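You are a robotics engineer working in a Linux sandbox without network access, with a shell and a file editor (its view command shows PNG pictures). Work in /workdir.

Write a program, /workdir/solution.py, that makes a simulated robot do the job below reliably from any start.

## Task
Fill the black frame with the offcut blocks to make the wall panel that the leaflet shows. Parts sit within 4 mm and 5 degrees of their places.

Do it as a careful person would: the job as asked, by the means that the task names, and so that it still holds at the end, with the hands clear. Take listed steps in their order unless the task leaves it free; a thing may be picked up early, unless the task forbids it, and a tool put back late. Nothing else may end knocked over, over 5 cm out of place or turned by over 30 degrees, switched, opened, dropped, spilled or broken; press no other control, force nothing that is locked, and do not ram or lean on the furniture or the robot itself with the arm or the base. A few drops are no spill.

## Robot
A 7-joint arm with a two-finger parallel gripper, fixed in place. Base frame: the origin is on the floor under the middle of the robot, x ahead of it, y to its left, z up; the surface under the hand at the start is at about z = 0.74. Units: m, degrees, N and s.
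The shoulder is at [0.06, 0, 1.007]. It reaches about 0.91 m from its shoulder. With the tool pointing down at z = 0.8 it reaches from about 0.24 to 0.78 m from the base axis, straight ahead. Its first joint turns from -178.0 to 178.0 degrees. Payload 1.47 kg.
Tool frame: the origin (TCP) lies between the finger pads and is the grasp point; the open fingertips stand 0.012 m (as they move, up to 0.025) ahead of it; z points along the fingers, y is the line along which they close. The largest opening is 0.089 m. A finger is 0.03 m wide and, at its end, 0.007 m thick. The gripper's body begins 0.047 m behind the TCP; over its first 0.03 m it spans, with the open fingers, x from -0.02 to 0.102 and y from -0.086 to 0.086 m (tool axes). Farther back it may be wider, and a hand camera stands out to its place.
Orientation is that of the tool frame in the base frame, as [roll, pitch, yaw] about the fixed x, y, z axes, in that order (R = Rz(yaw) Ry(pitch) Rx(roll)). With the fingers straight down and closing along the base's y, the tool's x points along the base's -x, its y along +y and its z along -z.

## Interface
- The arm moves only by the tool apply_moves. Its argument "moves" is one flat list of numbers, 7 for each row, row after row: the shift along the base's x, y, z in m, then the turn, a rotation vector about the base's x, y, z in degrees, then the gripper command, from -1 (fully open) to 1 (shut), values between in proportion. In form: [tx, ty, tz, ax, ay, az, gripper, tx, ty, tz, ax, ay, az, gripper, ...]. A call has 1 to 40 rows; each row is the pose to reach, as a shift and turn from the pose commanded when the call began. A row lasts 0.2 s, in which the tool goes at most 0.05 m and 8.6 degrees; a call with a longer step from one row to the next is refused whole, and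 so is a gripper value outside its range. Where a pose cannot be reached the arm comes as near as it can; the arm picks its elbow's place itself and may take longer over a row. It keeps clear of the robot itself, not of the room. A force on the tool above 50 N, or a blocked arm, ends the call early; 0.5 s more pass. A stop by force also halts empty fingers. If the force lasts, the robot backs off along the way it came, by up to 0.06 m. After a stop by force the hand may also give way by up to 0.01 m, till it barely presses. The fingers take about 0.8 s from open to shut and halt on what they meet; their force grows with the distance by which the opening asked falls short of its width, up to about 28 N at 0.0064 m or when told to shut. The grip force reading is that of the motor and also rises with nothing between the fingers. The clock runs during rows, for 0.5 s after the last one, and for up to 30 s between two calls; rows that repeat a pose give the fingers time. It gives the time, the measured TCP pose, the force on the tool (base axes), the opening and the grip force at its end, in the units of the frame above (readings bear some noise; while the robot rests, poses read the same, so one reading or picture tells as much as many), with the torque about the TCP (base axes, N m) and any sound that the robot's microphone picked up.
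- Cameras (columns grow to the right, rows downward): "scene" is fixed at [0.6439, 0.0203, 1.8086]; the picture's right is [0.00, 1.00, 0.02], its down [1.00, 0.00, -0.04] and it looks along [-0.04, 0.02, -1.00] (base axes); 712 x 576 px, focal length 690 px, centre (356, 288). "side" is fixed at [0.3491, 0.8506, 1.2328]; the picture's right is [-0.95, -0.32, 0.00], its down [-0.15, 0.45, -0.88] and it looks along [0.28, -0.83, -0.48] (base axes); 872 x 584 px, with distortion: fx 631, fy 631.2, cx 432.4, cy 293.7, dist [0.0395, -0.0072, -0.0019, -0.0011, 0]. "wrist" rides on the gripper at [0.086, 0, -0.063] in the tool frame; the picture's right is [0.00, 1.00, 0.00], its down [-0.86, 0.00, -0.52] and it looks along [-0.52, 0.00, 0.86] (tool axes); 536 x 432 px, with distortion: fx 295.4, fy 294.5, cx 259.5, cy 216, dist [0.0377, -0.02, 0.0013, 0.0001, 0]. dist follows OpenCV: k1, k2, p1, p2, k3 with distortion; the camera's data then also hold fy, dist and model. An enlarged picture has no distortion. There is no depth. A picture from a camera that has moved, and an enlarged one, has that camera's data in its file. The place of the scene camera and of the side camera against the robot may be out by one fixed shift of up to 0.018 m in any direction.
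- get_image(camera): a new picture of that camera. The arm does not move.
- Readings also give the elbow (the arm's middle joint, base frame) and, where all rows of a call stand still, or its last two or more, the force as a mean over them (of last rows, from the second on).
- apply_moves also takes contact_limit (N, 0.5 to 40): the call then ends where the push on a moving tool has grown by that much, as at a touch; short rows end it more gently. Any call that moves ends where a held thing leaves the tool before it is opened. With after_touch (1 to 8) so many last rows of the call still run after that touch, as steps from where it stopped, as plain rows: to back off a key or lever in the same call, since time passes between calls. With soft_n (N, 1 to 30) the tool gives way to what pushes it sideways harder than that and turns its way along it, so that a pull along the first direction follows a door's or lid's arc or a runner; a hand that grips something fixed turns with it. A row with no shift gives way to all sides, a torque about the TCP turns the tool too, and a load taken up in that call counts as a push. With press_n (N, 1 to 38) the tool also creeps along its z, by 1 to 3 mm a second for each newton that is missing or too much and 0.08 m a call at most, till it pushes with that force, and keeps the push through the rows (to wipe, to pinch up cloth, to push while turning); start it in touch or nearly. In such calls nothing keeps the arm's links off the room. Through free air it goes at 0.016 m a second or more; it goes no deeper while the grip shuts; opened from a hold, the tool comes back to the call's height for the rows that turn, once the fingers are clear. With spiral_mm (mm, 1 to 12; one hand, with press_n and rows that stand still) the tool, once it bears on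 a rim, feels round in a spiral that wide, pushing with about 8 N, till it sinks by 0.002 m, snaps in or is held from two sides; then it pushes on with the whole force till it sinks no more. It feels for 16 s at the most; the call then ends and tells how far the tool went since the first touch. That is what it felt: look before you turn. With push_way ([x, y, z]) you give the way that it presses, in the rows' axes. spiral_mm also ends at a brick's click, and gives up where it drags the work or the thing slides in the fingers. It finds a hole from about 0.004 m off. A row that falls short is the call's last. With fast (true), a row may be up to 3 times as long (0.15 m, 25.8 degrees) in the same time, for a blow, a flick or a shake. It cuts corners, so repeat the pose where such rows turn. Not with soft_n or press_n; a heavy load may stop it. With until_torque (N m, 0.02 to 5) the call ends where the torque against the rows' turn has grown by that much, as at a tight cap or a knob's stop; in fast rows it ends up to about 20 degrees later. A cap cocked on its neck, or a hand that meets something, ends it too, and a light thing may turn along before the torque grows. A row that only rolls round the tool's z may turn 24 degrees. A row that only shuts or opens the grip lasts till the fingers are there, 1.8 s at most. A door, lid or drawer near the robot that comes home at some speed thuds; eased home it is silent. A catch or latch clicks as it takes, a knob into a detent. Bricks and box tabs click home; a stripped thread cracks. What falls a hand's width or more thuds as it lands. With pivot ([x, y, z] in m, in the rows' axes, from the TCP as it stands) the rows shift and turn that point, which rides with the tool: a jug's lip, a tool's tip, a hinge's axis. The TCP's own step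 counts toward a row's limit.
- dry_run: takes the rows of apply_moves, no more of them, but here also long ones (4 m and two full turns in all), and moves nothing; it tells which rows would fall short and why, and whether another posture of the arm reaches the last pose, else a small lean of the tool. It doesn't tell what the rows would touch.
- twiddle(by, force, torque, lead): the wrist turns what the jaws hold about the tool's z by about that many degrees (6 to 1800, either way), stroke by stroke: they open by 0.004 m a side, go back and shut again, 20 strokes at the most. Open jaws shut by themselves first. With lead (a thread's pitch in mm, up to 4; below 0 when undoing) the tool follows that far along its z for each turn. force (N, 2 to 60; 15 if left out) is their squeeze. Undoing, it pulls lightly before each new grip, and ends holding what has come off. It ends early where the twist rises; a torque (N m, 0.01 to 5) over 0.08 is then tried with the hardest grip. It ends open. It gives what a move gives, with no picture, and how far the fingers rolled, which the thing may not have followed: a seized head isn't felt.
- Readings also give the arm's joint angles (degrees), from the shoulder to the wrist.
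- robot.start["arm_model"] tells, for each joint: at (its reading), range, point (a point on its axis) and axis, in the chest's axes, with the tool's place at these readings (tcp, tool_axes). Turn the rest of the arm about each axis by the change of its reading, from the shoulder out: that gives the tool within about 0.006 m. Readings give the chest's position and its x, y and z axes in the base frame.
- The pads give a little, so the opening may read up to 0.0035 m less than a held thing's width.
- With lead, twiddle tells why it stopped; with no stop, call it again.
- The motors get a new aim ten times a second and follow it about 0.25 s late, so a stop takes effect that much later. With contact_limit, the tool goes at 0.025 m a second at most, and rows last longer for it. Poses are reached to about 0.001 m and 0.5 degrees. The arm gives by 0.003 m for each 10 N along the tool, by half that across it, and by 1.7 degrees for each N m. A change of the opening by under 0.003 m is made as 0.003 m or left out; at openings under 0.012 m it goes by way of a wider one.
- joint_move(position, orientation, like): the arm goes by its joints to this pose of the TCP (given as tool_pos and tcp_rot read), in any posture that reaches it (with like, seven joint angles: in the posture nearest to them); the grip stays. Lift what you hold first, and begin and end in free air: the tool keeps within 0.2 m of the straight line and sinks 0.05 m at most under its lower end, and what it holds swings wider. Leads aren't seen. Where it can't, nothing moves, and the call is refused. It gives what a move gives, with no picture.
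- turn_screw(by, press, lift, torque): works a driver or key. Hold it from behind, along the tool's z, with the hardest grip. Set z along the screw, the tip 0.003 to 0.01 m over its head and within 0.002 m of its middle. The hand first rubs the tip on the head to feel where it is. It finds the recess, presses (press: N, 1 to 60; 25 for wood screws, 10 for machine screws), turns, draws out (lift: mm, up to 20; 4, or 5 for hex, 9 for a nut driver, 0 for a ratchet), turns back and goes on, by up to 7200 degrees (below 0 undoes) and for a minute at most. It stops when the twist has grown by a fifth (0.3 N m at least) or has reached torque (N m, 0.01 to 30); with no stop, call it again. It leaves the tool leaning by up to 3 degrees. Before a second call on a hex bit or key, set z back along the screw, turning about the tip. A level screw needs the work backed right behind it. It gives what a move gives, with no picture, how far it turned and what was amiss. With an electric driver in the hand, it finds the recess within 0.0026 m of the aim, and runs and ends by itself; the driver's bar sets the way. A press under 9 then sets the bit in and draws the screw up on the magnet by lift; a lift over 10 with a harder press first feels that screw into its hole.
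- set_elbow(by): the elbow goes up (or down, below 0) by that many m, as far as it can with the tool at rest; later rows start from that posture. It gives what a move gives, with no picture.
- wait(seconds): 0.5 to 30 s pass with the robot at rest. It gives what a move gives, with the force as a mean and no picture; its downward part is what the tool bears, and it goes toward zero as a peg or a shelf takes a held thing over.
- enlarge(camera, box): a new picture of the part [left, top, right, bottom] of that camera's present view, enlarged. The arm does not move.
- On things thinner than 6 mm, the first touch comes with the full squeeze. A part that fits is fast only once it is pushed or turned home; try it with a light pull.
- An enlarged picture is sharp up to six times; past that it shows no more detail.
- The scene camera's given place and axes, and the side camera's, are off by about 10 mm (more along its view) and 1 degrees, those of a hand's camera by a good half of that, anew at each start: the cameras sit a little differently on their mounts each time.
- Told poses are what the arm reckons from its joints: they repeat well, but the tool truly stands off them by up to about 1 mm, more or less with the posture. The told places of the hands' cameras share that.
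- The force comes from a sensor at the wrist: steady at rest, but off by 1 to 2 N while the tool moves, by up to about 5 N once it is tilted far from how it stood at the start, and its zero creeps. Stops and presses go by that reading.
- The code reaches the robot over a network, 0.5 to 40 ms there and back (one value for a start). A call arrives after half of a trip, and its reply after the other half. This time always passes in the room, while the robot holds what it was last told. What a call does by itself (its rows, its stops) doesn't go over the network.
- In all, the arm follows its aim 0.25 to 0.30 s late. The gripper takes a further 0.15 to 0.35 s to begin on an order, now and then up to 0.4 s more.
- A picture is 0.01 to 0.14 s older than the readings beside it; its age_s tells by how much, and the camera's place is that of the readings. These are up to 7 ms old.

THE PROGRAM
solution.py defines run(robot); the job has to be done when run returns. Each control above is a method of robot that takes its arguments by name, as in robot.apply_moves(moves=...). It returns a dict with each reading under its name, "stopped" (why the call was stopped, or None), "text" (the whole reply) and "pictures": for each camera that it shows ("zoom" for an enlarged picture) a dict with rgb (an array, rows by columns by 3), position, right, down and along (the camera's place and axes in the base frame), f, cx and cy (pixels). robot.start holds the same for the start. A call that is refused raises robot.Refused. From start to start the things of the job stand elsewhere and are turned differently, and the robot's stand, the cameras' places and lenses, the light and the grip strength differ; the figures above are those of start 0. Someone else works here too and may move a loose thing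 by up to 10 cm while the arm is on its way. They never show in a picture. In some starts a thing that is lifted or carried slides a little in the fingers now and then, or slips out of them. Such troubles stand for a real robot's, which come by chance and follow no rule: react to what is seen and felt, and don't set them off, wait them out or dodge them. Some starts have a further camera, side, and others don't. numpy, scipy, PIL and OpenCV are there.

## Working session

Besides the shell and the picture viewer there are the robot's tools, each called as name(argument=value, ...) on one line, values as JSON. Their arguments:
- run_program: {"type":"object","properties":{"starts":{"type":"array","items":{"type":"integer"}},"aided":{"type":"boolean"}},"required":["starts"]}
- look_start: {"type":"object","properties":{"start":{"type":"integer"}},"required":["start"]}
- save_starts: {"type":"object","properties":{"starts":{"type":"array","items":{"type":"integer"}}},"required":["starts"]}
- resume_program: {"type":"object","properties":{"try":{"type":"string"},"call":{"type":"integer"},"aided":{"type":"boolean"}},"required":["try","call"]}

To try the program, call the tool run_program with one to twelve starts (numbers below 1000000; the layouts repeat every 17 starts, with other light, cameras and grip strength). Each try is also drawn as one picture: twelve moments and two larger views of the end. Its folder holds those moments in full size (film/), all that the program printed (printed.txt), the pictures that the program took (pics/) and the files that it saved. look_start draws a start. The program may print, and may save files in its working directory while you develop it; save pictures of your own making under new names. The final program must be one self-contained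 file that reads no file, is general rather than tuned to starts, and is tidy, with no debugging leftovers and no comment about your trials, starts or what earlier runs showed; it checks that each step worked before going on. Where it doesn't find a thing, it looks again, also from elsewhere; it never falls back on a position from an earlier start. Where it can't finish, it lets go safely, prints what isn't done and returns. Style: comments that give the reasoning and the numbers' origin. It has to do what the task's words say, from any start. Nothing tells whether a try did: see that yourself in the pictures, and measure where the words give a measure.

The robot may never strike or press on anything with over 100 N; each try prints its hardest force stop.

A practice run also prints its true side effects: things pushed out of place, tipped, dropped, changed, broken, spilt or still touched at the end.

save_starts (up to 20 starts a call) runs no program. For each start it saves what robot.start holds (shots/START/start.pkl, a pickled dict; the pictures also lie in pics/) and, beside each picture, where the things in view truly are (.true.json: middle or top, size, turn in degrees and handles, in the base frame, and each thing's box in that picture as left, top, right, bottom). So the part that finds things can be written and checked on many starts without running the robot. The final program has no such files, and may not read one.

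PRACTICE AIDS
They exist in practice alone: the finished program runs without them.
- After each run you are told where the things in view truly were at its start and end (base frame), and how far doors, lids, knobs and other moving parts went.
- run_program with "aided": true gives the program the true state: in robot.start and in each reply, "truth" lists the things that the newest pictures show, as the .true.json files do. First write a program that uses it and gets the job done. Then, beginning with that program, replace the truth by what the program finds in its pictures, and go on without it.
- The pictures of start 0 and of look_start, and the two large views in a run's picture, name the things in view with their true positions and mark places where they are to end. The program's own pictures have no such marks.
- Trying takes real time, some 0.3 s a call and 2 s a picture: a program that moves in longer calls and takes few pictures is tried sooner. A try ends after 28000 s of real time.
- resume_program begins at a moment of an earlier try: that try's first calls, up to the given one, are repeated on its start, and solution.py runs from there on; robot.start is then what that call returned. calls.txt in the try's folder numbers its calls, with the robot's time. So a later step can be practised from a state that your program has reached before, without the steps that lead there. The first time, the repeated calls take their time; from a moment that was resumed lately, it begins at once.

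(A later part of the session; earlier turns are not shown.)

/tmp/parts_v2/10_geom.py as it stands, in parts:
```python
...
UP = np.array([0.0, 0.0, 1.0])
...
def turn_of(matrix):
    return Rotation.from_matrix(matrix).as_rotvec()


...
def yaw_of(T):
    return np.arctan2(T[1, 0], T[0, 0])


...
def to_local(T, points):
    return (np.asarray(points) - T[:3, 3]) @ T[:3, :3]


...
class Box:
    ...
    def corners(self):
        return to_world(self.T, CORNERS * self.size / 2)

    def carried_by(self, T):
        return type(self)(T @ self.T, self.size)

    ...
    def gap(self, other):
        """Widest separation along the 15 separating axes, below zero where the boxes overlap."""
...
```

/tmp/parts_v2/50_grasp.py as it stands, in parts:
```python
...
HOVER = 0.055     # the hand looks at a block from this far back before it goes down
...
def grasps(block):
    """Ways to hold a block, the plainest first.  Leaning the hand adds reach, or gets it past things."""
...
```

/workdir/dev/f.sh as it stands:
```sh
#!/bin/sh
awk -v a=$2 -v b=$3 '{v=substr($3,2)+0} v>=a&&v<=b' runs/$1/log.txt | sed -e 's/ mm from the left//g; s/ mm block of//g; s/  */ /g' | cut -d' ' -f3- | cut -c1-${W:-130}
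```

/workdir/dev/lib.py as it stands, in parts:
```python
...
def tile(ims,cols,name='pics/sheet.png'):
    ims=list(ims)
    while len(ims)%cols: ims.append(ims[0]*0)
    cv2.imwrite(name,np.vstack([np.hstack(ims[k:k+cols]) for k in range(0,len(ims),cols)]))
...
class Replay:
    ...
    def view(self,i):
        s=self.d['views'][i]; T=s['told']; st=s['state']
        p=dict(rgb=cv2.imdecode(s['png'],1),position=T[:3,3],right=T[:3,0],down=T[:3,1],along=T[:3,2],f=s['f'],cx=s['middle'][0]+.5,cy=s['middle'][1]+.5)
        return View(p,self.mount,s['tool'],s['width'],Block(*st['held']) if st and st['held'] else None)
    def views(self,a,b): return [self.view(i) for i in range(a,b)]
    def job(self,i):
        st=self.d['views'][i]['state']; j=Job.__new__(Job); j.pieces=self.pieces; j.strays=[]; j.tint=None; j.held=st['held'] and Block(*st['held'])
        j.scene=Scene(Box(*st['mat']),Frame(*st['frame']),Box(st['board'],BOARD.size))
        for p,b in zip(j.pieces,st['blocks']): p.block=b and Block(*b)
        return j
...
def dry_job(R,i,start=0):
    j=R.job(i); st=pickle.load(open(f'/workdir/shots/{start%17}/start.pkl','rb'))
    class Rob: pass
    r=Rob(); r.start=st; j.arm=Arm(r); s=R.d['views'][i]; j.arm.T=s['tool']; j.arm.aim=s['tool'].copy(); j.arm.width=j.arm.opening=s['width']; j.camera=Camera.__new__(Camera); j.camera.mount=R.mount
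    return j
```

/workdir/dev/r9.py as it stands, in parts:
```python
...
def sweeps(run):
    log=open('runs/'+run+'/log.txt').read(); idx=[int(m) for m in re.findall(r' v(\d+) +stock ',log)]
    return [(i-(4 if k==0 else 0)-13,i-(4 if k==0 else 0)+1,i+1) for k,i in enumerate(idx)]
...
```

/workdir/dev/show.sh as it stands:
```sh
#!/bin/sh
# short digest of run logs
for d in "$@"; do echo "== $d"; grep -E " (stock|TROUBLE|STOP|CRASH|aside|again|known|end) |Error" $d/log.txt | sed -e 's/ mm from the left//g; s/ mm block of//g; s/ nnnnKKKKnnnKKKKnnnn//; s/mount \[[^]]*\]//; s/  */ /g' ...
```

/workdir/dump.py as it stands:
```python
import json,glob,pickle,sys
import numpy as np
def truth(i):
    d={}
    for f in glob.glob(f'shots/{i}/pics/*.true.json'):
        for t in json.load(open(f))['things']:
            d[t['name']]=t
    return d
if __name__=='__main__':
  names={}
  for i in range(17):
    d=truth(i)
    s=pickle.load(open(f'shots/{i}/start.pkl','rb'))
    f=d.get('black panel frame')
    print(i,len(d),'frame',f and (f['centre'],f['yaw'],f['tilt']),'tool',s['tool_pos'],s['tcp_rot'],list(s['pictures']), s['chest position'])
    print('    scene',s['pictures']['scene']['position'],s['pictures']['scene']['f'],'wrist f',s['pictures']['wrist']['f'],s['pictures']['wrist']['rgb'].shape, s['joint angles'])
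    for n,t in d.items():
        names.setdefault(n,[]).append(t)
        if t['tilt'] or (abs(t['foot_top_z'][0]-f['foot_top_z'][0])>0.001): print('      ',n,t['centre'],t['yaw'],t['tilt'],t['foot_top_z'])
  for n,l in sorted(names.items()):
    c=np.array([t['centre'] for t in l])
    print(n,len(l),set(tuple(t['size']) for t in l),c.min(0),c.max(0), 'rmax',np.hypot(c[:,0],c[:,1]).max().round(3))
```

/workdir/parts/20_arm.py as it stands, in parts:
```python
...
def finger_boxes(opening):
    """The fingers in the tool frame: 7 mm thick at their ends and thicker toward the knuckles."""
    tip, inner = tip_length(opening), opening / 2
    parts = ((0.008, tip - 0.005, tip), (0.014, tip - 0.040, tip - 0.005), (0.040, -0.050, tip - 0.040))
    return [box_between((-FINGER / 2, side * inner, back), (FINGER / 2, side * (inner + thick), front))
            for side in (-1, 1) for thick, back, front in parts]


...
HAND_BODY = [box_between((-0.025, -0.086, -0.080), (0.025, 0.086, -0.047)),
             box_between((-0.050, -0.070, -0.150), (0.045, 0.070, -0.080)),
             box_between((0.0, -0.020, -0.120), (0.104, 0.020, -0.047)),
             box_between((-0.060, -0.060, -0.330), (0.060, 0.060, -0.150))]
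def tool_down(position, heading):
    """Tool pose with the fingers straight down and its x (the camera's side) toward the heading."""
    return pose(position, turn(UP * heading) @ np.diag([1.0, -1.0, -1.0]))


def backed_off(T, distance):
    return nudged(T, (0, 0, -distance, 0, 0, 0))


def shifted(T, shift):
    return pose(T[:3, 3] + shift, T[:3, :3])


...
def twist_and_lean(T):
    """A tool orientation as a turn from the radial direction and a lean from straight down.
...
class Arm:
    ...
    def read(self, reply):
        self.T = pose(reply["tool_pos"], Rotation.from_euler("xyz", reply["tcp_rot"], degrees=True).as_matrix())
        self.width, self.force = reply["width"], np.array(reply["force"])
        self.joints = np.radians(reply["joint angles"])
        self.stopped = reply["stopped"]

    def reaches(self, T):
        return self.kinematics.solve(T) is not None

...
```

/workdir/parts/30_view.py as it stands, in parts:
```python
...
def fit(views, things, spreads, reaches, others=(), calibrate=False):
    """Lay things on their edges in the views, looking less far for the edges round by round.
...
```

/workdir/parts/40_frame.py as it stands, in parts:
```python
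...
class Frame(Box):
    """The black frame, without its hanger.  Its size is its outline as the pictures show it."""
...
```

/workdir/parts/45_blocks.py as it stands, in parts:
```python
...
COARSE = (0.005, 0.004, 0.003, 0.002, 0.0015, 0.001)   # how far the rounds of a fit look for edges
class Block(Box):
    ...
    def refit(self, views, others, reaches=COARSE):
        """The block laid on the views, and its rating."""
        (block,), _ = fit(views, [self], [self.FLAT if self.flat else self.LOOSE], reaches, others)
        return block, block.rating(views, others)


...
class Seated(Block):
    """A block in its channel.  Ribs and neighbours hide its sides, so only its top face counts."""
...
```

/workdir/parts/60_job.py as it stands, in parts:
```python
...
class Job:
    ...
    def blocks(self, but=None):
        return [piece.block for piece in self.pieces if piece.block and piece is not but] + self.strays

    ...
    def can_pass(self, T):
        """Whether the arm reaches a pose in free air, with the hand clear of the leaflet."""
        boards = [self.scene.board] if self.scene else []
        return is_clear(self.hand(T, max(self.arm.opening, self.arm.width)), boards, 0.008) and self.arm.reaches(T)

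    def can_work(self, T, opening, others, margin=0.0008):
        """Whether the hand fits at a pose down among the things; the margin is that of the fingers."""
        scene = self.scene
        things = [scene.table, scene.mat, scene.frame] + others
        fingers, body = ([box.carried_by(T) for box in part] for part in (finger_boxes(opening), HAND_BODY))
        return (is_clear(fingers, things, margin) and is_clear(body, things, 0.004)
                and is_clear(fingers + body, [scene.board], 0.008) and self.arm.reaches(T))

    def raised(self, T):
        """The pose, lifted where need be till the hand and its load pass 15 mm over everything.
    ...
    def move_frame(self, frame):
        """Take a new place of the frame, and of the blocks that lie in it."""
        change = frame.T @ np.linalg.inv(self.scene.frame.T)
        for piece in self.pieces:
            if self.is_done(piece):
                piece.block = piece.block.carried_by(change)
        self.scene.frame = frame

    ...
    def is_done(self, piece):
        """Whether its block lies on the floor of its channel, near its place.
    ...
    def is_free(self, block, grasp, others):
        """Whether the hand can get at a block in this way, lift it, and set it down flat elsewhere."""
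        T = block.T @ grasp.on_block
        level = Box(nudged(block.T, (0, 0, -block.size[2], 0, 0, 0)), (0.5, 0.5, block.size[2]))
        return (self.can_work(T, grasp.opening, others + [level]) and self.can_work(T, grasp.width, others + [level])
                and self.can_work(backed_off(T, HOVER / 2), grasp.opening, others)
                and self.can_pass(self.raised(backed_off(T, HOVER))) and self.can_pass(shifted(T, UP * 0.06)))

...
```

run_program(starts=[27,30,18,19])

```text
start 27: the program ran to its end; ended at 811 s after 514 calls; force stops 0; side effects: none; picture: runs/016_start27/film.png
truly, at the start (base frame, m): black panel frame middle [0.573, 0.08, 0.76], turned -90.0 degrees; long thin oak block middle [0.591, 0.318, 0.76], turned 127.0 degrees; short thin walnut block middle [0.504, 0.494, 0.761], turned 115.0 degrees; medium thin grey block middle [0.468, -0.252, 0.76], turned -91.0 degrees; medium thin red block middle [0.468, -0.146, 0.761], turned -89.0 degrees; short thick red block middle [0.749, -0.178, 0.755], turned 6.0 degrees; longest thick maple block middle [0.669, -0.17, 0.768], turned -91.0 degrees; medium thick walnut block middle [0.535, -0.252, 0.767], turned -91.0 degrees; short thick cherry block middle [0.769, 0.38, 0.756], turned 137.0 degrees; longest thin grey block middle [0.365, -0.168, 0.759], turned 75.0 degrees; medium thin cherry block middle [0.535, -0.146, 0.761], turned -91.0 degrees; long thin maple block middle [0.669, 0.4, 0.76], turned -92.0 degrees; long thick walnut block middle [0.602, -0.24, 0.768], turned -88.0 degrees; short thick maple block middle [0.468, 0.294, 0.767], turned -89.0 degrees; long thick red block middle [0.468, 0.4, 0.767], turned -88.0 degrees; short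 thick grey block middle [0.359, 0.106, 0.765], turned -154.0 degrees
truly, at the end (base frame, m): black panel frame middle [0.573, 0.081, 0.76], turned -90.0 degrees; long thin oak block middle [0.64, 0.177, 0.769], turned 90.0 degrees; short thin walnut block middle [0.64, 0.105, 0.77], turned 90.0 degrees; medium thin grey block middle [0.64, 0.045, 0.769], turned -90.0 degrees; medium thin red block middle [0.64, -0.028, 0.77], turned -90.0 degrees; short thick red block middle [0.749, -0.178, 0.755], turned 6.0 degrees; longest thick maple block middle [0.669, -0.17, 0.768], turned -91.0 degrees; medium thick walnut block middle [0.535, -0.252, 0.767], turned -91.0 degrees; short thick cherry block middle [0.769, 0.38, 0.756], turned 137.0 degrees; longest thin grey block middle [0.56, 0.166, 0.769], turned 90.0 degrees; medium thin cherry block middle [0.56, 0.07, 0.77], turned -90.0 degrees; long thin maple block middle [0.56, -0.014, 0.769], turned -90.0 degrees; long thick walnut block middle [0.602, -0.24, 0.768], turned -88.0 degrees; short thick maple block middle [0.468, 0.294, 0.767], turned -89.0 degrees; long thick red block middle [0.468, 0.4, 0.767], turned -88.0 degrees; short thick grey block middle [0.358, 0.106, 0.765], turned -154.0 degrees
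Setback: the thin 48 mm block of row 1, 96 mm from the left is no longer where it was.
Setback: there is no way to take hold of the thick 48 mm block of row 2, 0 mm from the left.
Setback: there is no way to take hold of the thick 48 mm block of row 2, 0 mm from the left.
Setback: there is no way to take hold of the thick 48 mm block of row 2, 0 mm from the left.
Setback: there is no way to take hold of the thick 48 mm block of row 2, 0 mm from the left.
Setback: there is no way to take hold of the thick 48 mm block of row 2, 0 mm from the left.
Setback: there is no way to take hold of the thick 48 mm block of row 2, 0 mm from the left.
Setback: there is no way to take hold of the thick 48 mm block of row 2, 0 mm from the left.
Not done: the thick 48 mm block of row 2, 0 mm from the left.
Not done: the thick 120 mm block of row 2, 48 mm from the left.
Not done: the thick 72 mm block of row 2, 168 mm from the left.
Not done: the thick 48 mm block of row 2, 240 mm from the left.
Not done: the thick 96 mm block of row 4, 0 mm from the left.
Not done: the thick 48 mm block of row 4, 96 mm from the left.
Not done: the thick 96 mm block of row 4, 144 mm from the left.
Not done: the thick 48 mm block of row 4, 240 mm from the left.

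start 30: the program ran to its end; ended at 704 s after 439 calls; force stops 0; side effects: none; picture: runs/016_start30/film.png
truly, at the start (base frame, m): black panel frame middle [0.573, 0.03, 0.76], turned -90.0 degrees; long thin oak block middle [0.602, 0.268, 0.76], turned -90.0 degrees; short thin walnut block middle [0.535, 0.374, 0.761], turned -92.0 degrees; medium thin grey block middle [0.468, -0.302, 0.76], turned -91.0 degrees; medium thin red block middle [0.468, -0.196, 0.761], turned -89.0 degrees; short thick red block middle [0.602, -0.184, 0.767], turned -91.0 degrees; longest thick maple block middle [0.666, -0.246, 0.768], turned -178.0 degrees; medium thick walnut block middle [0.543, -0.323, 0.767], turned 89.0 degrees; short thick cherry block middle [0.739, 0.308, 0.756], turned -70.0 degrees; longest thin grey block middle [0.382, -0.253, 0.76], turned 61.0 degrees; medium thin cherry block middle [0.535, -0.196, 0.761], turned -91.0 degrees; long thin maple block middle [0.669, 0.35, 0.76], turned -92.0 degrees; long thick walnut block middle [0.625, -0.319, 0.768], turned 179.0 degrees; short thick maple block middle [0.395, 0.207, 0.767], turned -102.0 degrees; long thick red block middle [0.468, 0.35, 0.767], turned -88.0 degrees; short thick grey block middle [0.357, 0.098, 0.764], turned 47.0 degrees
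truly, at the end (base frame, m): black panel frame middle [0.573, 0.032, 0.76], turned -90.0 degrees; long thin oak block middle [0.64, 0.129, 0.769], turned -90.0 degrees; short thin walnut block middle [0.64, 0.057, 0.77], turned -90.0 degrees; medium thin grey block middle [0.641, -0.003, 0.769], turned -90.0 degrees; medium thin red block middle [0.64, -0.075, 0.77], turned -90.0 degrees; short thick red block middle [0.6, 0.153, 0.776], turned -90.0 degrees; longest thick maple block middle [0.601, 0.069, 0.777], turned -90.0 degrees; medium thick walnut block middle [0.601, -0.027, 0.776], turned -90.0 degrees; short thick cherry block middle [0.601, -0.087, 0.777], turned -90.0 degrees; longest thin grey block middle [0.56, 0.117, 0.769], turned 90.0 degrees; medium thin cherry block middle [0.561, 0.021, 0.77], turned -90.0 degrees; long thin maple block middle [0.561, -0.063, 0.769], turned -90.0 degrees; long thick walnut block middle [0.52, 0.129, 0.777], turned -90.0 degrees; short thick maple block middle [0.521, 0.057, 0.776], turned -90.0 degrees; long thick red block middle [0.521, -0.016, 0.776], turned -90.0 degrees; short thick grey block middle [0.521, -0.088, 0.777], turned 90.0 degrees
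Setback: the thick 48 mm block of row 2, 0 mm from the left is no longer in its place.

start 18: the program ran to its end; ended at 791 s after 471 calls; force stops 0; side effects: none; picture: runs/016_start18/film.png
truly, at the start (base frame, m): black panel frame middle [0.573, -0.02, 0.76], turned -90.0 degrees; long thin oak block middle [0.602, 0.218, 0.76], turned -90.0 degrees; short thin walnut block middle [0.523, 0.395, 0.761], turned -150.0 degrees; medium thin grey block middle [0.468, -0.352, 0.76], turned -91.0 degrees; medium thin red block middle [0.468, -0.246, 0.761], turned -89.0 degrees; short thick red block middle [0.649, -0.232, 0.767], turned -97.0 degrees; longest thick maple block middle [0.677, -0.358, 0.768], turned -88.0 degrees; medium thick walnut block middle [0.535, -0.352, 0.767], turned -91.0 degrees; short thick cherry block middle [0.728, 0.257, 0.756], turned -112.0 degrees; longest thin grey block middle [0.385, -0.302, 0.76], turned 112.0 degrees; medium thin cherry block middle [0.535, -0.246, 0.761], turned -91.0 degrees; long thin maple block middle [0.669, 0.3, 0.76], turned -92.0 degrees; long thick walnut block middle [0.602, -0.34, 0.768], turned -88.0 degrees; short thick maple block middle [0.468, 0.194, 0.767], turned -89.0 degrees; long thick red block middle [0.468, 0.3, 0.767], turned -88.0 degrees; short thick grey block middle [0.393, -0.197, 0.768], turned -176.0 degrees
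truly, at the end (base frame, m): black panel frame middle [0.573, -0.02, 0.76], turned -90.0 degrees; long thin oak block middle [0.641, 0.075, 0.769], turned -90.0 degrees; short thin walnut block middle [0.64, 0.003, 0.77], turned 90.0 degrees; medium thin grey block middle [0.64, -0.057, 0.769], turned -90.0 degrees; medium thin red block middle [0.64, -0.129, 0.77], turned -90.0 degrees; short thick red block middle [0.6, 0.099, 0.776], turned -90.0 degrees; longest thick maple block middle [0.601, 0.015, 0.777], turned -90.0 degrees; medium thick walnut block middle [0.601, -0.081, 0.776], turned -90.0 degrees; short thick cherry block middle [0.6, -0.141, 0.777], turned -90.0 degrees; longest thin grey block middle [0.56, 0.063, 0.769], turned 90.0 degrees; medium thin cherry block middle [0.56, -0.033, 0.77], turned -90.0 degrees; long thin maple block middle [0.561, -0.117, 0.769], turned -90.0 degrees; long thick walnut block middle [0.521, 0.075, 0.777], turned -90.0 degrees; short thick maple block middle [0.52, 0.003, 0.776], turned -90.0 degrees; long thick red block middle [0.521, -0.069, 0.776], turned -90.0 degrees; short thick grey block middle [0.52, -0.141, 0.777], turned -90.0 degrees
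Setback: the arm stopped on its way (stopped in row 10: the held thing left the tool; the commanded pose is now the measured one).
Setback: the arm stopped on its way (stopped in row 6: the held thing left the tool; the commanded pose is now the measured one).

start 19: the program ran to its end; ended at 705 s after 410 calls; force stops 0; side effects: none; picture: runs/016_start19/film.png
truly, at the start (base frame, m): black panel frame middle [0.523, -0.02, 0.76], turned -90.0 degrees; long thin oak block middle [0.552, 0.218, 0.76], turned -90.0 degrees; short thin walnut block middle [0.527, 0.397, 0.761], turned -17.0 degrees; medium thin grey block middle [0.404, -0.381, 0.76], turned 87.0 degrees; medium thin red block middle [0.418, -0.246, 0.761], turned -89.0 degrees; short thick red block middle [0.552, -0.234, 0.767], turned -91.0 degrees; longest thick maple block middle [0.619, -0.27, 0.768], turned -91.0 degrees; medium thick walnut block middle [0.628, -0.389, 0.767], turned -29.0 degrees; short thick cherry block middle [0.696, 0.254, 0.756], turned 15.0 degrees; longest thin grey block middle [0.322, -0.369, 0.76], turned -91.0 degrees; medium thin cherry block middle [0.485, -0.246, 0.761], turned -91.0 degrees; long thin maple block middle [0.619, 0.3, 0.76], turned -92.0 degrees; long thick walnut block middle [0.489, -0.326, 0.768], turned 173.0 degrees; short thick maple block middle [0.418, 0.194, 0.767], turned -89.0 degrees; long thick red block middle [0.434, 0.346, 0.767], turned 6.0 degrees; short thick grey block middle [0.353, -0.123, 0.768], turned 9.0 degrees
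truly, at the end (base frame, m): black panel frame middle [0.523, -0.021, 0.76], turned -90.0 degrees; long thin oak block middle [0.591, 0.074, 0.769], turned -90.0 degrees; short thin walnut block middle [0.591, 0.002, 0.77], turned -90.0 degrees; medium thin grey block middle [0.591, -0.058, 0.769], turned 90.0 degrees; medium thin red block middle [0.591, -0.13, 0.77], turned -90.0 degrees; short thick red block middle [0.551, 0.099, 0.776], turned -90.0 degrees; longest thick maple block middle [0.55, 0.014, 0.777], turned -90.0 degrees; medium thick walnut block middle [0.551, -0.082, 0.776], turned -90.0 degrees; short thick cherry block middle [0.551, -0.142, 0.777], turned 90.0 degrees; longest thin grey block middle [0.511, 0.062, 0.769], turned -90.0 degrees; medium thin cherry block middle [0.51, -0.034, 0.77], turned -90.0 degrees; long thin maple block middle [0.511, -0.118, 0.769], turned -90.0 degrees; long thick walnut block middle [0.471, 0.074, 0.777], turned -90.0 degrees; short thick maple block middle [0.47, 0.002, 0.776], turned -90.0 degrees; long thick red block middle [0.471, -0.07, 0.776], turned -90.0 degrees; short thick grey block middle [0.47, -0.142, 0.777], turned 90.0 degrees
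```

```bash
cd /workdir; W=150 dev/show.sh runs/016_start30 runs/016_start18 runs/016_start19 | grep -v aside; W=150 dev/show.sh runs/016_start27 | head -12; ls runs/016_start27 runs/016_start27/film
```

```text
== runs/016_start30
 72 66 v23 stock frame [559.67 30.12 760. ] -89.97 [313.65 221.65 16. ] missing [] strays [] leaning [(48, 19)]
 326 375 v70 stock frame [559.63 31.32 760. ] -89.85 [313.65 221.65 16. ] missing [] strays [] leaning [(48, 18)]
 367 423 v76 TROUBLE the thick 48 row 2, 0 is no longer in its place
 392 464 v90 stock frame [560.01 31.25 760. ] -89.87 [313.65 221.65 16. ] missing [] strays [] leaning [(48, 19)]
 569 704 v131 stock frame [559.91 31.54 760. ] -89.87 [313.65 221.65 16. ] missing [] strays [] leaning []
 569 704 v131 end 19
== runs/016_start18
 100 68 v23 stock frame [559.44 -17.97 760. ] -89.89 [313.06 221.06 16. ] missing [] strays [] leaning [(96, 6)]
 124 116 v25 again 
 131 122 v26 again 
 188 196 v35 STOP stopped in row 10: the held thing left the tool; the commanded pose is now the measured one [10. 30. -3. 99. 2. 51. 97.]
 188 196 v35 TROUBLE the arm stopped on its way (stopped in row 10: the held thing left the tool; the commanded pose is now the measured one)
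 220 236 v49 stock frame [559.38 -18.02 760. ] -89.88 [313.06 221.06 16. ] missing [] strays [] leaning [(96, 2)]
 325 366 v65 STOP stopped in row 6: the held thing left the tool; the commanded pose is now the measured one [ 29. 32. -2. 96. 1. 52. 115.]
 325 366 v65 TROUBLE the arm stopped on its way (stopped in row 6: the held thing left the tool; the commanded pose is now the measured one)
 362 408 v79 stock frame [559.46 -18.11 760. ] -89.90 [313.06 221.06 16. ] missing [] strays [] leaning []
 444 530 v102 stock frame [559.46 -17.93 760. ] -89.92 [313.06 221.06 16. ] missing [] strays [] leaning []
 632 791 v143 stock frame [559.59 -18.34 760. ] -89.94 [313.06 221.06 16. ] missing [] strays [] leaning []
 632 791 v143 end 19
== runs/016_start19
 146 68 v23 stock frame [508.96 -19.9 760. ] -90.00 [313.27 221.27 16. ] missing [] strays [] leaning [(72, 2)]
 277 240 v40 again 
 284 248 v41 again 
 434 436 v75 stock frame [509.4 -20.56 760. ] -90.00 [313.27 221.27 16. ] missing [] strays [] leaning []
 618 705 v116 stock frame [509.27 -20.98 760. ] -90.02 [313.27 221.27 16. ] missing [] strays [] leaning []
 618 705 v116 end 19
== runs/016_start27
 95 69 v23 stock frame [558.86 80.75 760. ] -89.95 [312.44 220.44 16. ] missing [] strays [] leaning [(120, 20), (48, 20)]
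 141 146 v30 aside 2.86 [643.86 274.75 760.69]
 144 150 v31 TROUBLE the thin 48 row 1, 96 is no longer where it was
 178 191 v45 stock frame [558.76 80.75 760. ] -89.97 [312.44 220.44 16. ] missing [] strays [] leaning [(48, 36), (120, 20), (48, 19)]
 199 222 v48 aside 1.46 [643.86 274.75 760.65]
 273 314 v60 aside 0.28 [ 403.86 -175.25 760.11]
 330 382 v69 aside 0.15 [658.86 379.75 760.56]
 451 541 v98 stock frame [558.8 81.16 760. ] -90.03 [312.44 220.44 16. ] missing [] strays [] leaning [(48, 20)]
 452 541 v98 TROUBLE there is no way to take hold of the thick 48 row 2, 0
 476 583 v112 stock frame [558.79 80.91 760. ] -90.05 [312.44 220.44 16. ] missing [] strays [] leaning [(48, 20)]
 476 583 v112 TROUBLE there is no way to take hold of the thick 48 row 2, 0
runs/016_start27:
calls.txt
film
film.png
log.txt
pics
printed.txt
solution.py
views.pkl

runs/016_start27/film:
00_0s.png
01_27s.png
02_62s.png
03_119s.png
04_154s.png
05_207s.png
06_277s.png
07_346s.png
08_428s.png
09_529s.png
10_689s.png
11_811s.png
```

View /workdir/runs/016_start27/film.png

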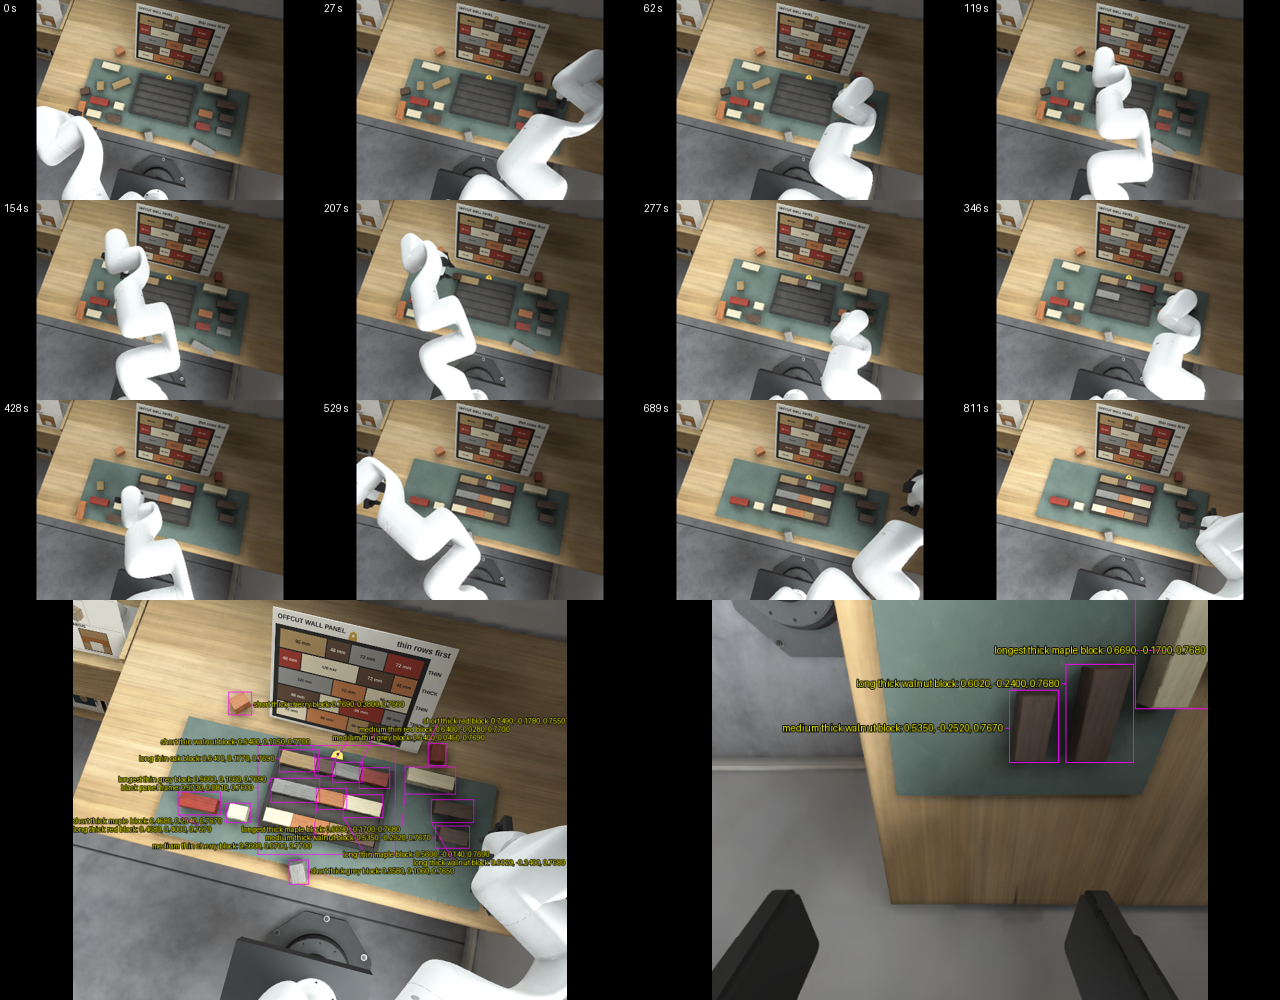

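```bash
cd /workdir && cat > dev/r23.py <<'E'
exec(open('dev/lib.py').read())
import collections
R=Replay('runs/016_start27'); j=dry_job(R,99,27); p=j.pieces[4]; b=p.block; o=j.blocks(but=p); sc=j.scene
print(b.centre,np.degrees(yaw_of(b.T)),b.size); print(sc.board.corners())
for grasp in grasps(b):
    T=b.T@grasp.on_block
    if abs(np.degrees(twist_and_lean(T)[1])).max()>31: continue
    f=[x.carried_by(T) for x in finger_boxes(grasp.opening)]; h=[x.carried_by(T) for x in HAND_BODY]
    g=lambda bs,ts:min(x.gap(t) for x in bs for t in ts)*1e3
    if g(f+h,[sc.board])>-5 and j.arm.reaches(T):
        print('%.2f'%grasp.cost,np.degrees(turn_of(grasp.on_block[:3,:3]@tool_down((0,0,0),0)[:3,:3].T)).round(),'board',[round(x.gap(sc.board)*1e3) for x in h],round(g(f,[sc.board])),'table %.1f'%g(f,[sc.table,sc.mat]),'others %.1f %.1f'%(g(f,o),g(h,o)),j.can_work(T,grasp.opening,o),j.can_pass(j.raised(backed_off(T,HOVER))),j.can_pass(shifted(T,UP*.06)),j.is_free(b,grasp,o))
E
python3 dev/r23.py | head -40; python3 - <<'E'
import cv2
im=cv2.imread('/workdir/shots/10/pics/000_scene.png'); print(im.shape)
import glob; print(glob.glob('/workdir/shots/10/pics/*png'))
cv2.imwrite('/workdir/pics/sheet.png',cv2.resize(im[300:,:450],None,fx=2,fy=2))
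E
```

```text
[ 0.748 -0.176  0.755] 5.582786830397304 [0.048 0.036 0.03 ]
[[ 0.956  0.295  0.623]
 [ 0.738  0.297  0.75 ]
 [ 1.114  0.291  0.896]
 [ 0.895  0.294  1.023]
 [ 0.95  -0.137  0.622]
 [ 0.731 -0.134  0.749]
 [ 1.108 -0.141  0.894]
 [ 0.889 -0.138  1.021]]
0.00 [0. 0. 0.] board [9, 8, 9, 30] 1 table 22.3 others 39.8 47.7 False True True False
0.00 [  0.   0. 180.] board [9, 4, 31, 30] 1 table 22.3 others 39.8 47.7 False True True False
0.17 [  0. -10.   0.] board [18, 24, 11, 57] 1 table 11.8 others 33.6 34.4 False True True False
0.17 [-16.   0. 179.] board [18, 20, 37, 57] 1 table 11.8 others 33.6 20.7 False True True False
0.35 [  0. -20.   0.] board [31, 43, 13, 87] 1 table 11.7 others 26.8 29.5 False True True False
0.35 [-31.   0. 177.] board [31, 40, 47, 87] 1 table 11.7 others 26.8 9.0 False True True False
0.49 [7. 0. 0.] board [6, 5, 18, 27] 0 table 7.8 others 40.5 52.9 False False False False
0.49 [ -0. -11. 180.] board [6, 1, 30, 27] 0 table 7.8 others 40.5 34.2 False False False False
0.66 [ -7. -10.  -1.] board [15, 21, -5, 55] -2 table 7.9 others 33.0 26.1 False False False False
0.66 [  7. -10.   1.] board [21, 27, 20, 60] 2 table 7.9 others 34.1 42.8 False True True False
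0.66 [  16.   11. -178.] board [21, 23, 40, 60] 2 table 7.9 others 34.1 19.6 False True True False
0.79 [-5. -5. 90.] board [8, -4, 16, 46] 19 table 3.9 others -0.2 24.7 False True False False
0.79 [  5.  -5. -90.] board [8, -4, 40, 46] 19 table 3.9 others -0.2 24.7 False True False False
0.84 [  7. -20.   1.] board [35, 47, 22, 91] 3 table 8.0 others 27.3 32.6 False True True False
0.84 [  31.   11. -176.] board [35, 44, 51, 91] 3 table 8.0 others 27.3 6.2 False True True False
0.96 [  2. -13.  89.] board [22, 10, 21, 51] 24 table 6.0 others -0.8 22.1 False True True False
0.96 [ 13.   2. -90.] board [22, 5, 52, 51] 24 table 6.0 others -0.8 22.1 False True True False
1.01 [  7. -30.   2.] board [47, 65, 24, 118] 3 table 8.1 others 20.0 22.3 False True True False
1.01 [  46.   11. -172.] board [47, 63, 60, 118] 3 table 8.1 others 20.0 -5.7 False True True False
1.14 [ 10. -21.  88.] board [36, 30, 27, 59] 26 table 6.6 others -2.3 17.8 False True True False
1.14 [ 21.  10. -90.] board [36, 26, 64, 59] 26 table 6.6 others -2.3 17.8 False True True False
1.15 [ 14. -10.   1.] board [25, 31, 29, 65] 4 table 3.9 others 37.5 40.6 False True True False
1.15 [  15.   22. -177.] board [25, 27, 44, 65] 4 table 3.9 others 37.5 15.5 False True True False
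1.28 [-11. -11.  90.] board [9, 11, 24, 66] 20 table 2.5 others -9.7 12.9 False True True False
1.28 [ 11. -11. -90.] board [9, 11, 41, 66] 20 table 2.5 others -9.7 12.9 False True True False
1.33 [ 14. -20.   2.] board [39, 52, 31, 96] 5 table 4.2 others 29.8 30.9 False True True False
1.33 [  31.   21. -174.] board [39, 48, 55, 96] 5 table 4.2 others 29.8 2.0 False True True False
1.45 [ -3. -19.  88.] board [25, 16, 29, 72] 25 table 3.3 others -10.1 10.4 False True True False
1.45 [ 19.  -3. -90.] board [25, 16, 54, 72] 25 table 3.3 others -10.1 10.4 False True True False
1.50 [ 14. -30.   4.] board [52, 70, 33, 123] 5 table 4.7 others 21.2 20.9 False True True False
1.50 [  45.   21. -169.] board [52, 68, 64, 123] 5 table 4.7 others 21.2 -10.1 False True True False
(576, 712, 3)
['/workdir/shots/10/pics/000_scene.png', '/workdir/shots/10/pics/000_wrist.png', '/workdir/shots/10/pics/000_side.png']
```

View /workdir/pics/sheet.png

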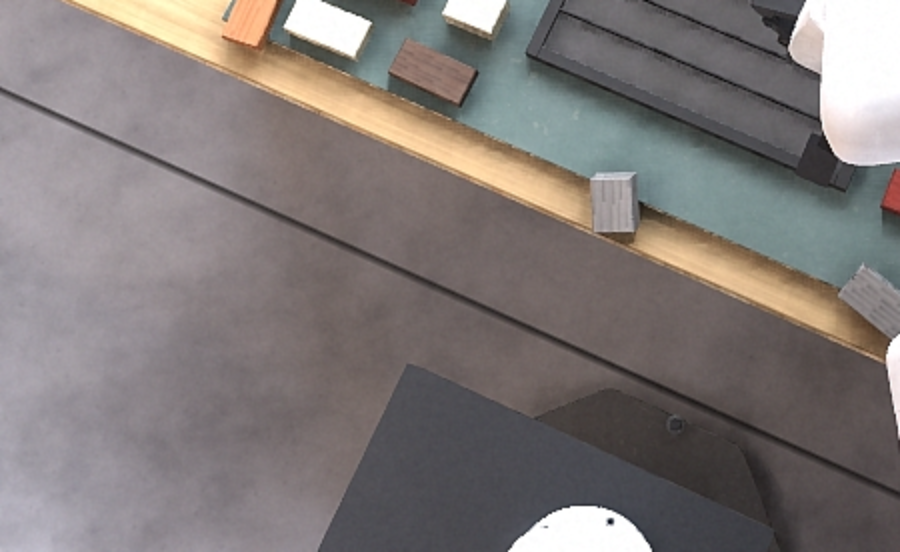

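```bash
cd /workdir && dev/f.sh 016_start27 27 31; dev/f.sh 016_start27 45 50 | grep -v colours; echo; dev/f.sh 016_start30 73 76; echo; dev/f.sh 016_start18 24 28; echo; dev/f.sh 016_start19 39 43
```

```text
128 v27 look 0.72 d [ 0.1 -0.78 0.29] [ 0. 0. -0.16] t17.4
133 v27 held 0.036 0.000 [ 0.01 0. 23.81]
138 v28 in hand 0.23 -0.069 d [ 0.3 0.07 -8.97] [ 0. -0.06 0. ] t17.4
138 v28 frame 0.81 [0.92 0.33 3.36] d [0.29 0.04 0.37] [-0. -0. -0.12] t16.0
138 v28 neighbour 0.70 d [-0.49 -0.11 0.02] [-0. -0. -0.02] t17.2
139 v29 in hand 0.24 -0.011 d [ 1.01 0.01 -8.57] [0. 0.03 0. ] t17.4
141 v30 in hand 0.23 -0.001 d [ 0.52 0. -8.64] [ 0. -0.03 0. ] t17.4
146 v30 aside 2.86 [643.86 274.75 760.69]
149 v30 lay the thin 48 row 1, 96 -1.00
150 v31 look 0.20 d [-2.12 -0.76 -0.01] [-0. 0. 1.5] t17.4
150 v31 TROUBLE the thin 48 row 1, 96 is no longer where it was
191 v45 spot 1 [0.64 0.26] 0.78
191 v45 stock mount [ 5.34 -4.29 13.35 6.68 -11.67 3.57] frame [558.76 80.75 760. ] -89.97 [312.44 220.44 16. ] missing [] strays 
191 v45 lay the thin 48 row 1, 96 -1.00
207 v46 look 0.55 d [ 0.25 0.01 -0.09] [ 0.13 0.17 -0.12] t17.3
213 v46 held 0.036 0.17 [ 0.67 0. 21.52]
215 v47 in hand 0.67 0.30 d [ 0.84 -0.3 1.31] [0. 0.03 0. ] t17.3
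217 v48 in hand 0.73 0.67 d [ 0.35 -0.05 -0.37] [ 0. -0.24 0. ] t17.3
222 v48 aside 1.46 [643.86 274.75 760.65]
225 v48 lay the thin 48 row 1, 96 -1.00
226 v49 look 0.72 d [-1.07 -0.09 0.26] [ 0. 0. -0.23] t17.8
232 v49 held 0.036 0.000 [ 0.16 0. 23.9 ]
234 v50 in hand 0.68 0.49 d [ 0.98 -0.49 0.84] [-0. 0.04 -0. ] t17.8
234 v50 frame 0.87 [0.78 0.32 3.41] d [0.3 0.57 0.08] [-0. -0. -0.18] t16.0
234 v50 neighbour 0.70 d [-1.81 -0.03 0.01] [-0. -0. 0.09] t17.2
240 v50 pushed 5.31 [-0.2 -0.3 0.1] [5.25 0.4 9.33]
242 v50 down 1.09 [-2.6 -0.7 5.2] [ 4.89 -0.62 1.14]

398 v73 frame 0.87 [0.21 0.31 2.44] d [-0.31 -0.07 -0.17] [-0. -0. -0.04] t16.0
398 v73 placed 0.92 [0.55 0.11] -0.019
398 v73 lay the thick 120 row 2, 48 -1.00
403 v74 look 0.69 d [-0.08 0.24 0. ] [-0. 0. -0.14] t32.0
408 v74 held 0.036 0.000 [-0.05 0. 27.9 ]
412 v75 in hand 0.83 -0.84 d [1.69 0.84 1.15] [ 0. -0.02 -0. ] t32.0
412 v75 frame 0.96 [1. 0.28 3.8 ] d [-0. 0.35 -0.02] [0. 0. 0.04] t16.0
412 v75 neighbour 0.69 d [0.19 0.02 0.01] [ 0. -0. -0.01] t30.9
417 v75 pushed 5.24 [-0.4 -2. -0.7] [ 4.7 -0.18 9.45]
420 v75 down 1.19 [-0.1 -0.8 0.4] [ 4.95 -0.22 1.25]
423 v76 frame 0.88 [0.9 0.31 4.27] d [ 0.33 -0.04 -0.03] [ 0. -0. 0.01] t16.0
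423 v76 neighbour 0.37 d [-0. 0.07 0.01] [-0. -0. 0.01] t31.0
423 v76 TROUBLE the thick 48 row 2, 0 is no longer in its place

102 v24 look 0.77 d [-0.07 -0.48 0. ] [ 0. -0. -0.05] t18.0
108 v24 held 0.036 0.000 [-0.04 0. 23.9 ]
110 v25 in hand 0.84 -0.24 d [-1.46 -0.24 -2. ] [-0. 0.03 0. ] t18.0
110 v25 frame 0.91 [0.23 0.26 2.33] d [ 0.61 0.38 -0.2 ] [-0. 0. 0.01] t16.0
116 v25 down 7.42 [-0.5 -0.5 0.4] [-0.61 0.4 7.5 ]
116 v25 again 
117 v26 in hand 0.83 -0.47 d [ 0.7 -0.23 -0.04] [-0. -0.1 0. ] t18.0
117 v26 frame 0.90 [0.24 0.24 2.25] d [-0.1 -0.08 0.11] [-0. 0. -0.] t16.0
122 v26 down 7.58 [-0.9 -0.1 0.5] [0.23 1.14 7.76]
122 v26 again 
124 v27 in hand 0.84 -0.64 d [-0.24 -0.29 -0.26] [-0. -0.05 0. ] t18.0
124 v27 frame 0.91 [0.23 0.24 2.17] d [ 0.06 0.22 -0.16] [-0. 0. 0.02] t16.0
130 v27 down 1.19 [-1. 2. 6.9] [-0.32 -0.29 1.41]
133 v28 frame 0.85 [0.24 0.22 1.95] d [-0.01 -0.42 -0.13] [-0. 0. -0.05] t16.0
133 v28 placed 0.90 [-2.23 -0.14] -0.006
133 v28 lay the thin 72 row 1, 144 1.00

224 v39 look 0.64 d [-0.18 0.14 -0.78] [-2.98 0.9 0.06] t17.0
229 v39 held 0.036 0.000 [-0.2 0. 23.75]
233 v40 in hand 0.82 0.88 d [-1.96 0.88 1.01] [ 0. -0.43 -0. ] t17.0
233 v40 frame 0.78 [0.93 0.22 3.64] d [-0.17 0.31 -0.24] [-0. 0. 0.38] t16.0
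233 v40 neighbour 0.69 d [ 0.18 -0.69 0. ] [ 0. 0. -0.02] t17.3
238 v40 pushed 5.13 [-0.1 0.4 -0.3] [4.82 0.08 9.7 ]
240 v40 down 3.27 [ 0. 0.2 -0.3] [4.72 0.19 3.4 ]
240 v40 again 
242 v41 in hand 0.84 1.27 d [-0.17 0.41 -0.4 ] [ 0. 0.03 -0. ] t17.0
242 v41 frame 0.80 [0.86 0.24 3.56] d [-0.34 0.17 0.18] [0. 0. 0.1] t16.0
242 v41 neighbour 0.69 d [ 1.65 -0.36 0. ] [ 0. 0. -0.01] t17.3
247 v41 pushed 3.50 [ 0. 0.2 -0.4] [ 3.38 1.22 10.2 ]
248 v41 down 6.76 [ 0.1 0.3 -0.4] [3.36 1.21 6.89]
248 v41 again 
250 v42 in hand 0.83 1.29 d [ 0.84 0.42 -0.37] [-0. 0.34 -0. ] t17.0
250 v42 frame 0.75 [0.88 0.25 3.66] d [-0.27 -0.15 -0.4 ] [0. 0. 0.02] t16.0
250 v42 neighbour 0.70 d [ 0.05 0.03 -0. ] [-0. -0. -0.14] t17.3
255 v42 pushed 3.50 [-0.2 0.4 -0.3] [ 3.36 -1.56 9.92]
258 v42 down 2.07 [0.6 0.2 0.4] [ 2.91 -0.52 2.12]
261 v43 frame 0.80 [0.67 0.22 3.25] d [-0.48 0.06 -0.14] [-0. 0. -0.04] t16.0
261 v43 neighbour 0.68 d [ 1.5 -0.09 0. ] [ 0. -0. -0.06] t17.3
261 v43 placed 0.81 [-0.13 -0.45] -0.047
261 v43 lay the thin 120 row 3, 0 1.00
```

```bash
cd /workdir && cat > dev/r24.py <<'E'
exec(open('dev/lib.py').read())
R=Replay('runs/'+sys.argv[1]); ims=[]
for i in map(int,sys.argv[2:]):
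    im=R.view(i).rgb[:,:,::-1].copy(); im=cv2.resize(im,(480,int(480*im.shape[0]/im.shape[1]))); im=(255*(im/255.)**.7).astype(np.uint8); cv2.putText(im,str(i),(5,20),0,.7,(0,255,255),2); ims.append(im)
tile(ims,3)
E
python3 dev/r24.py 016_start27 27 28 30 31 46 47
cat > dev/r25.py <<'E'
exec(open('dev/r9.py').read().split("if __name__")[0])
for run in sys.argv[1:]:
    R=Replay('runs/'+run); a,b,nx=sweeps(run)[-1]; j=R.job(R.n-1); V=R.views(a,b)
    F=fit(V,[j.scene.frame],[Frame.LYING],COARSE[2:],j.blocks())[0][0]; j.move_frame(F); Y=[[] for _ in range(5)]
    for p in j.pieces:
        if j.is_done(p):
            q,r=Seated(p.block.T,p.block.size).refit(V,j.blocks(but=p),COARSE[2:]); q,r=q.refit(V,j.blocks(but=p),COARSE[2:]); Y[p.row].append(to_local(F.T,q.centre)[1]-p.y)
    print(run,np.array([np.mean(y) if y else np.nan for y in Y])*1e3)
E
python3 dev/r25.py 015_start26 015_start28 016_start18 016_start19 016_start30 014_start23
```

```text
015_start26 [ 0.29  0.61  0.29  0.56 -0.03]
015_start28 [-0.25 -0.17 -0.3  -0.54 -0.43]
016_start18 [0.8  0.66 0.6  0.62 0.16]
016_start19 [ 0.34  0.12  0.03  0.19 -0.07]
016_start30 [ 0.37  0.4  -0.44 -0.06 -0.25]
014_start23 [-0.04  0.41  0.14  0.17 -0.13]
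```

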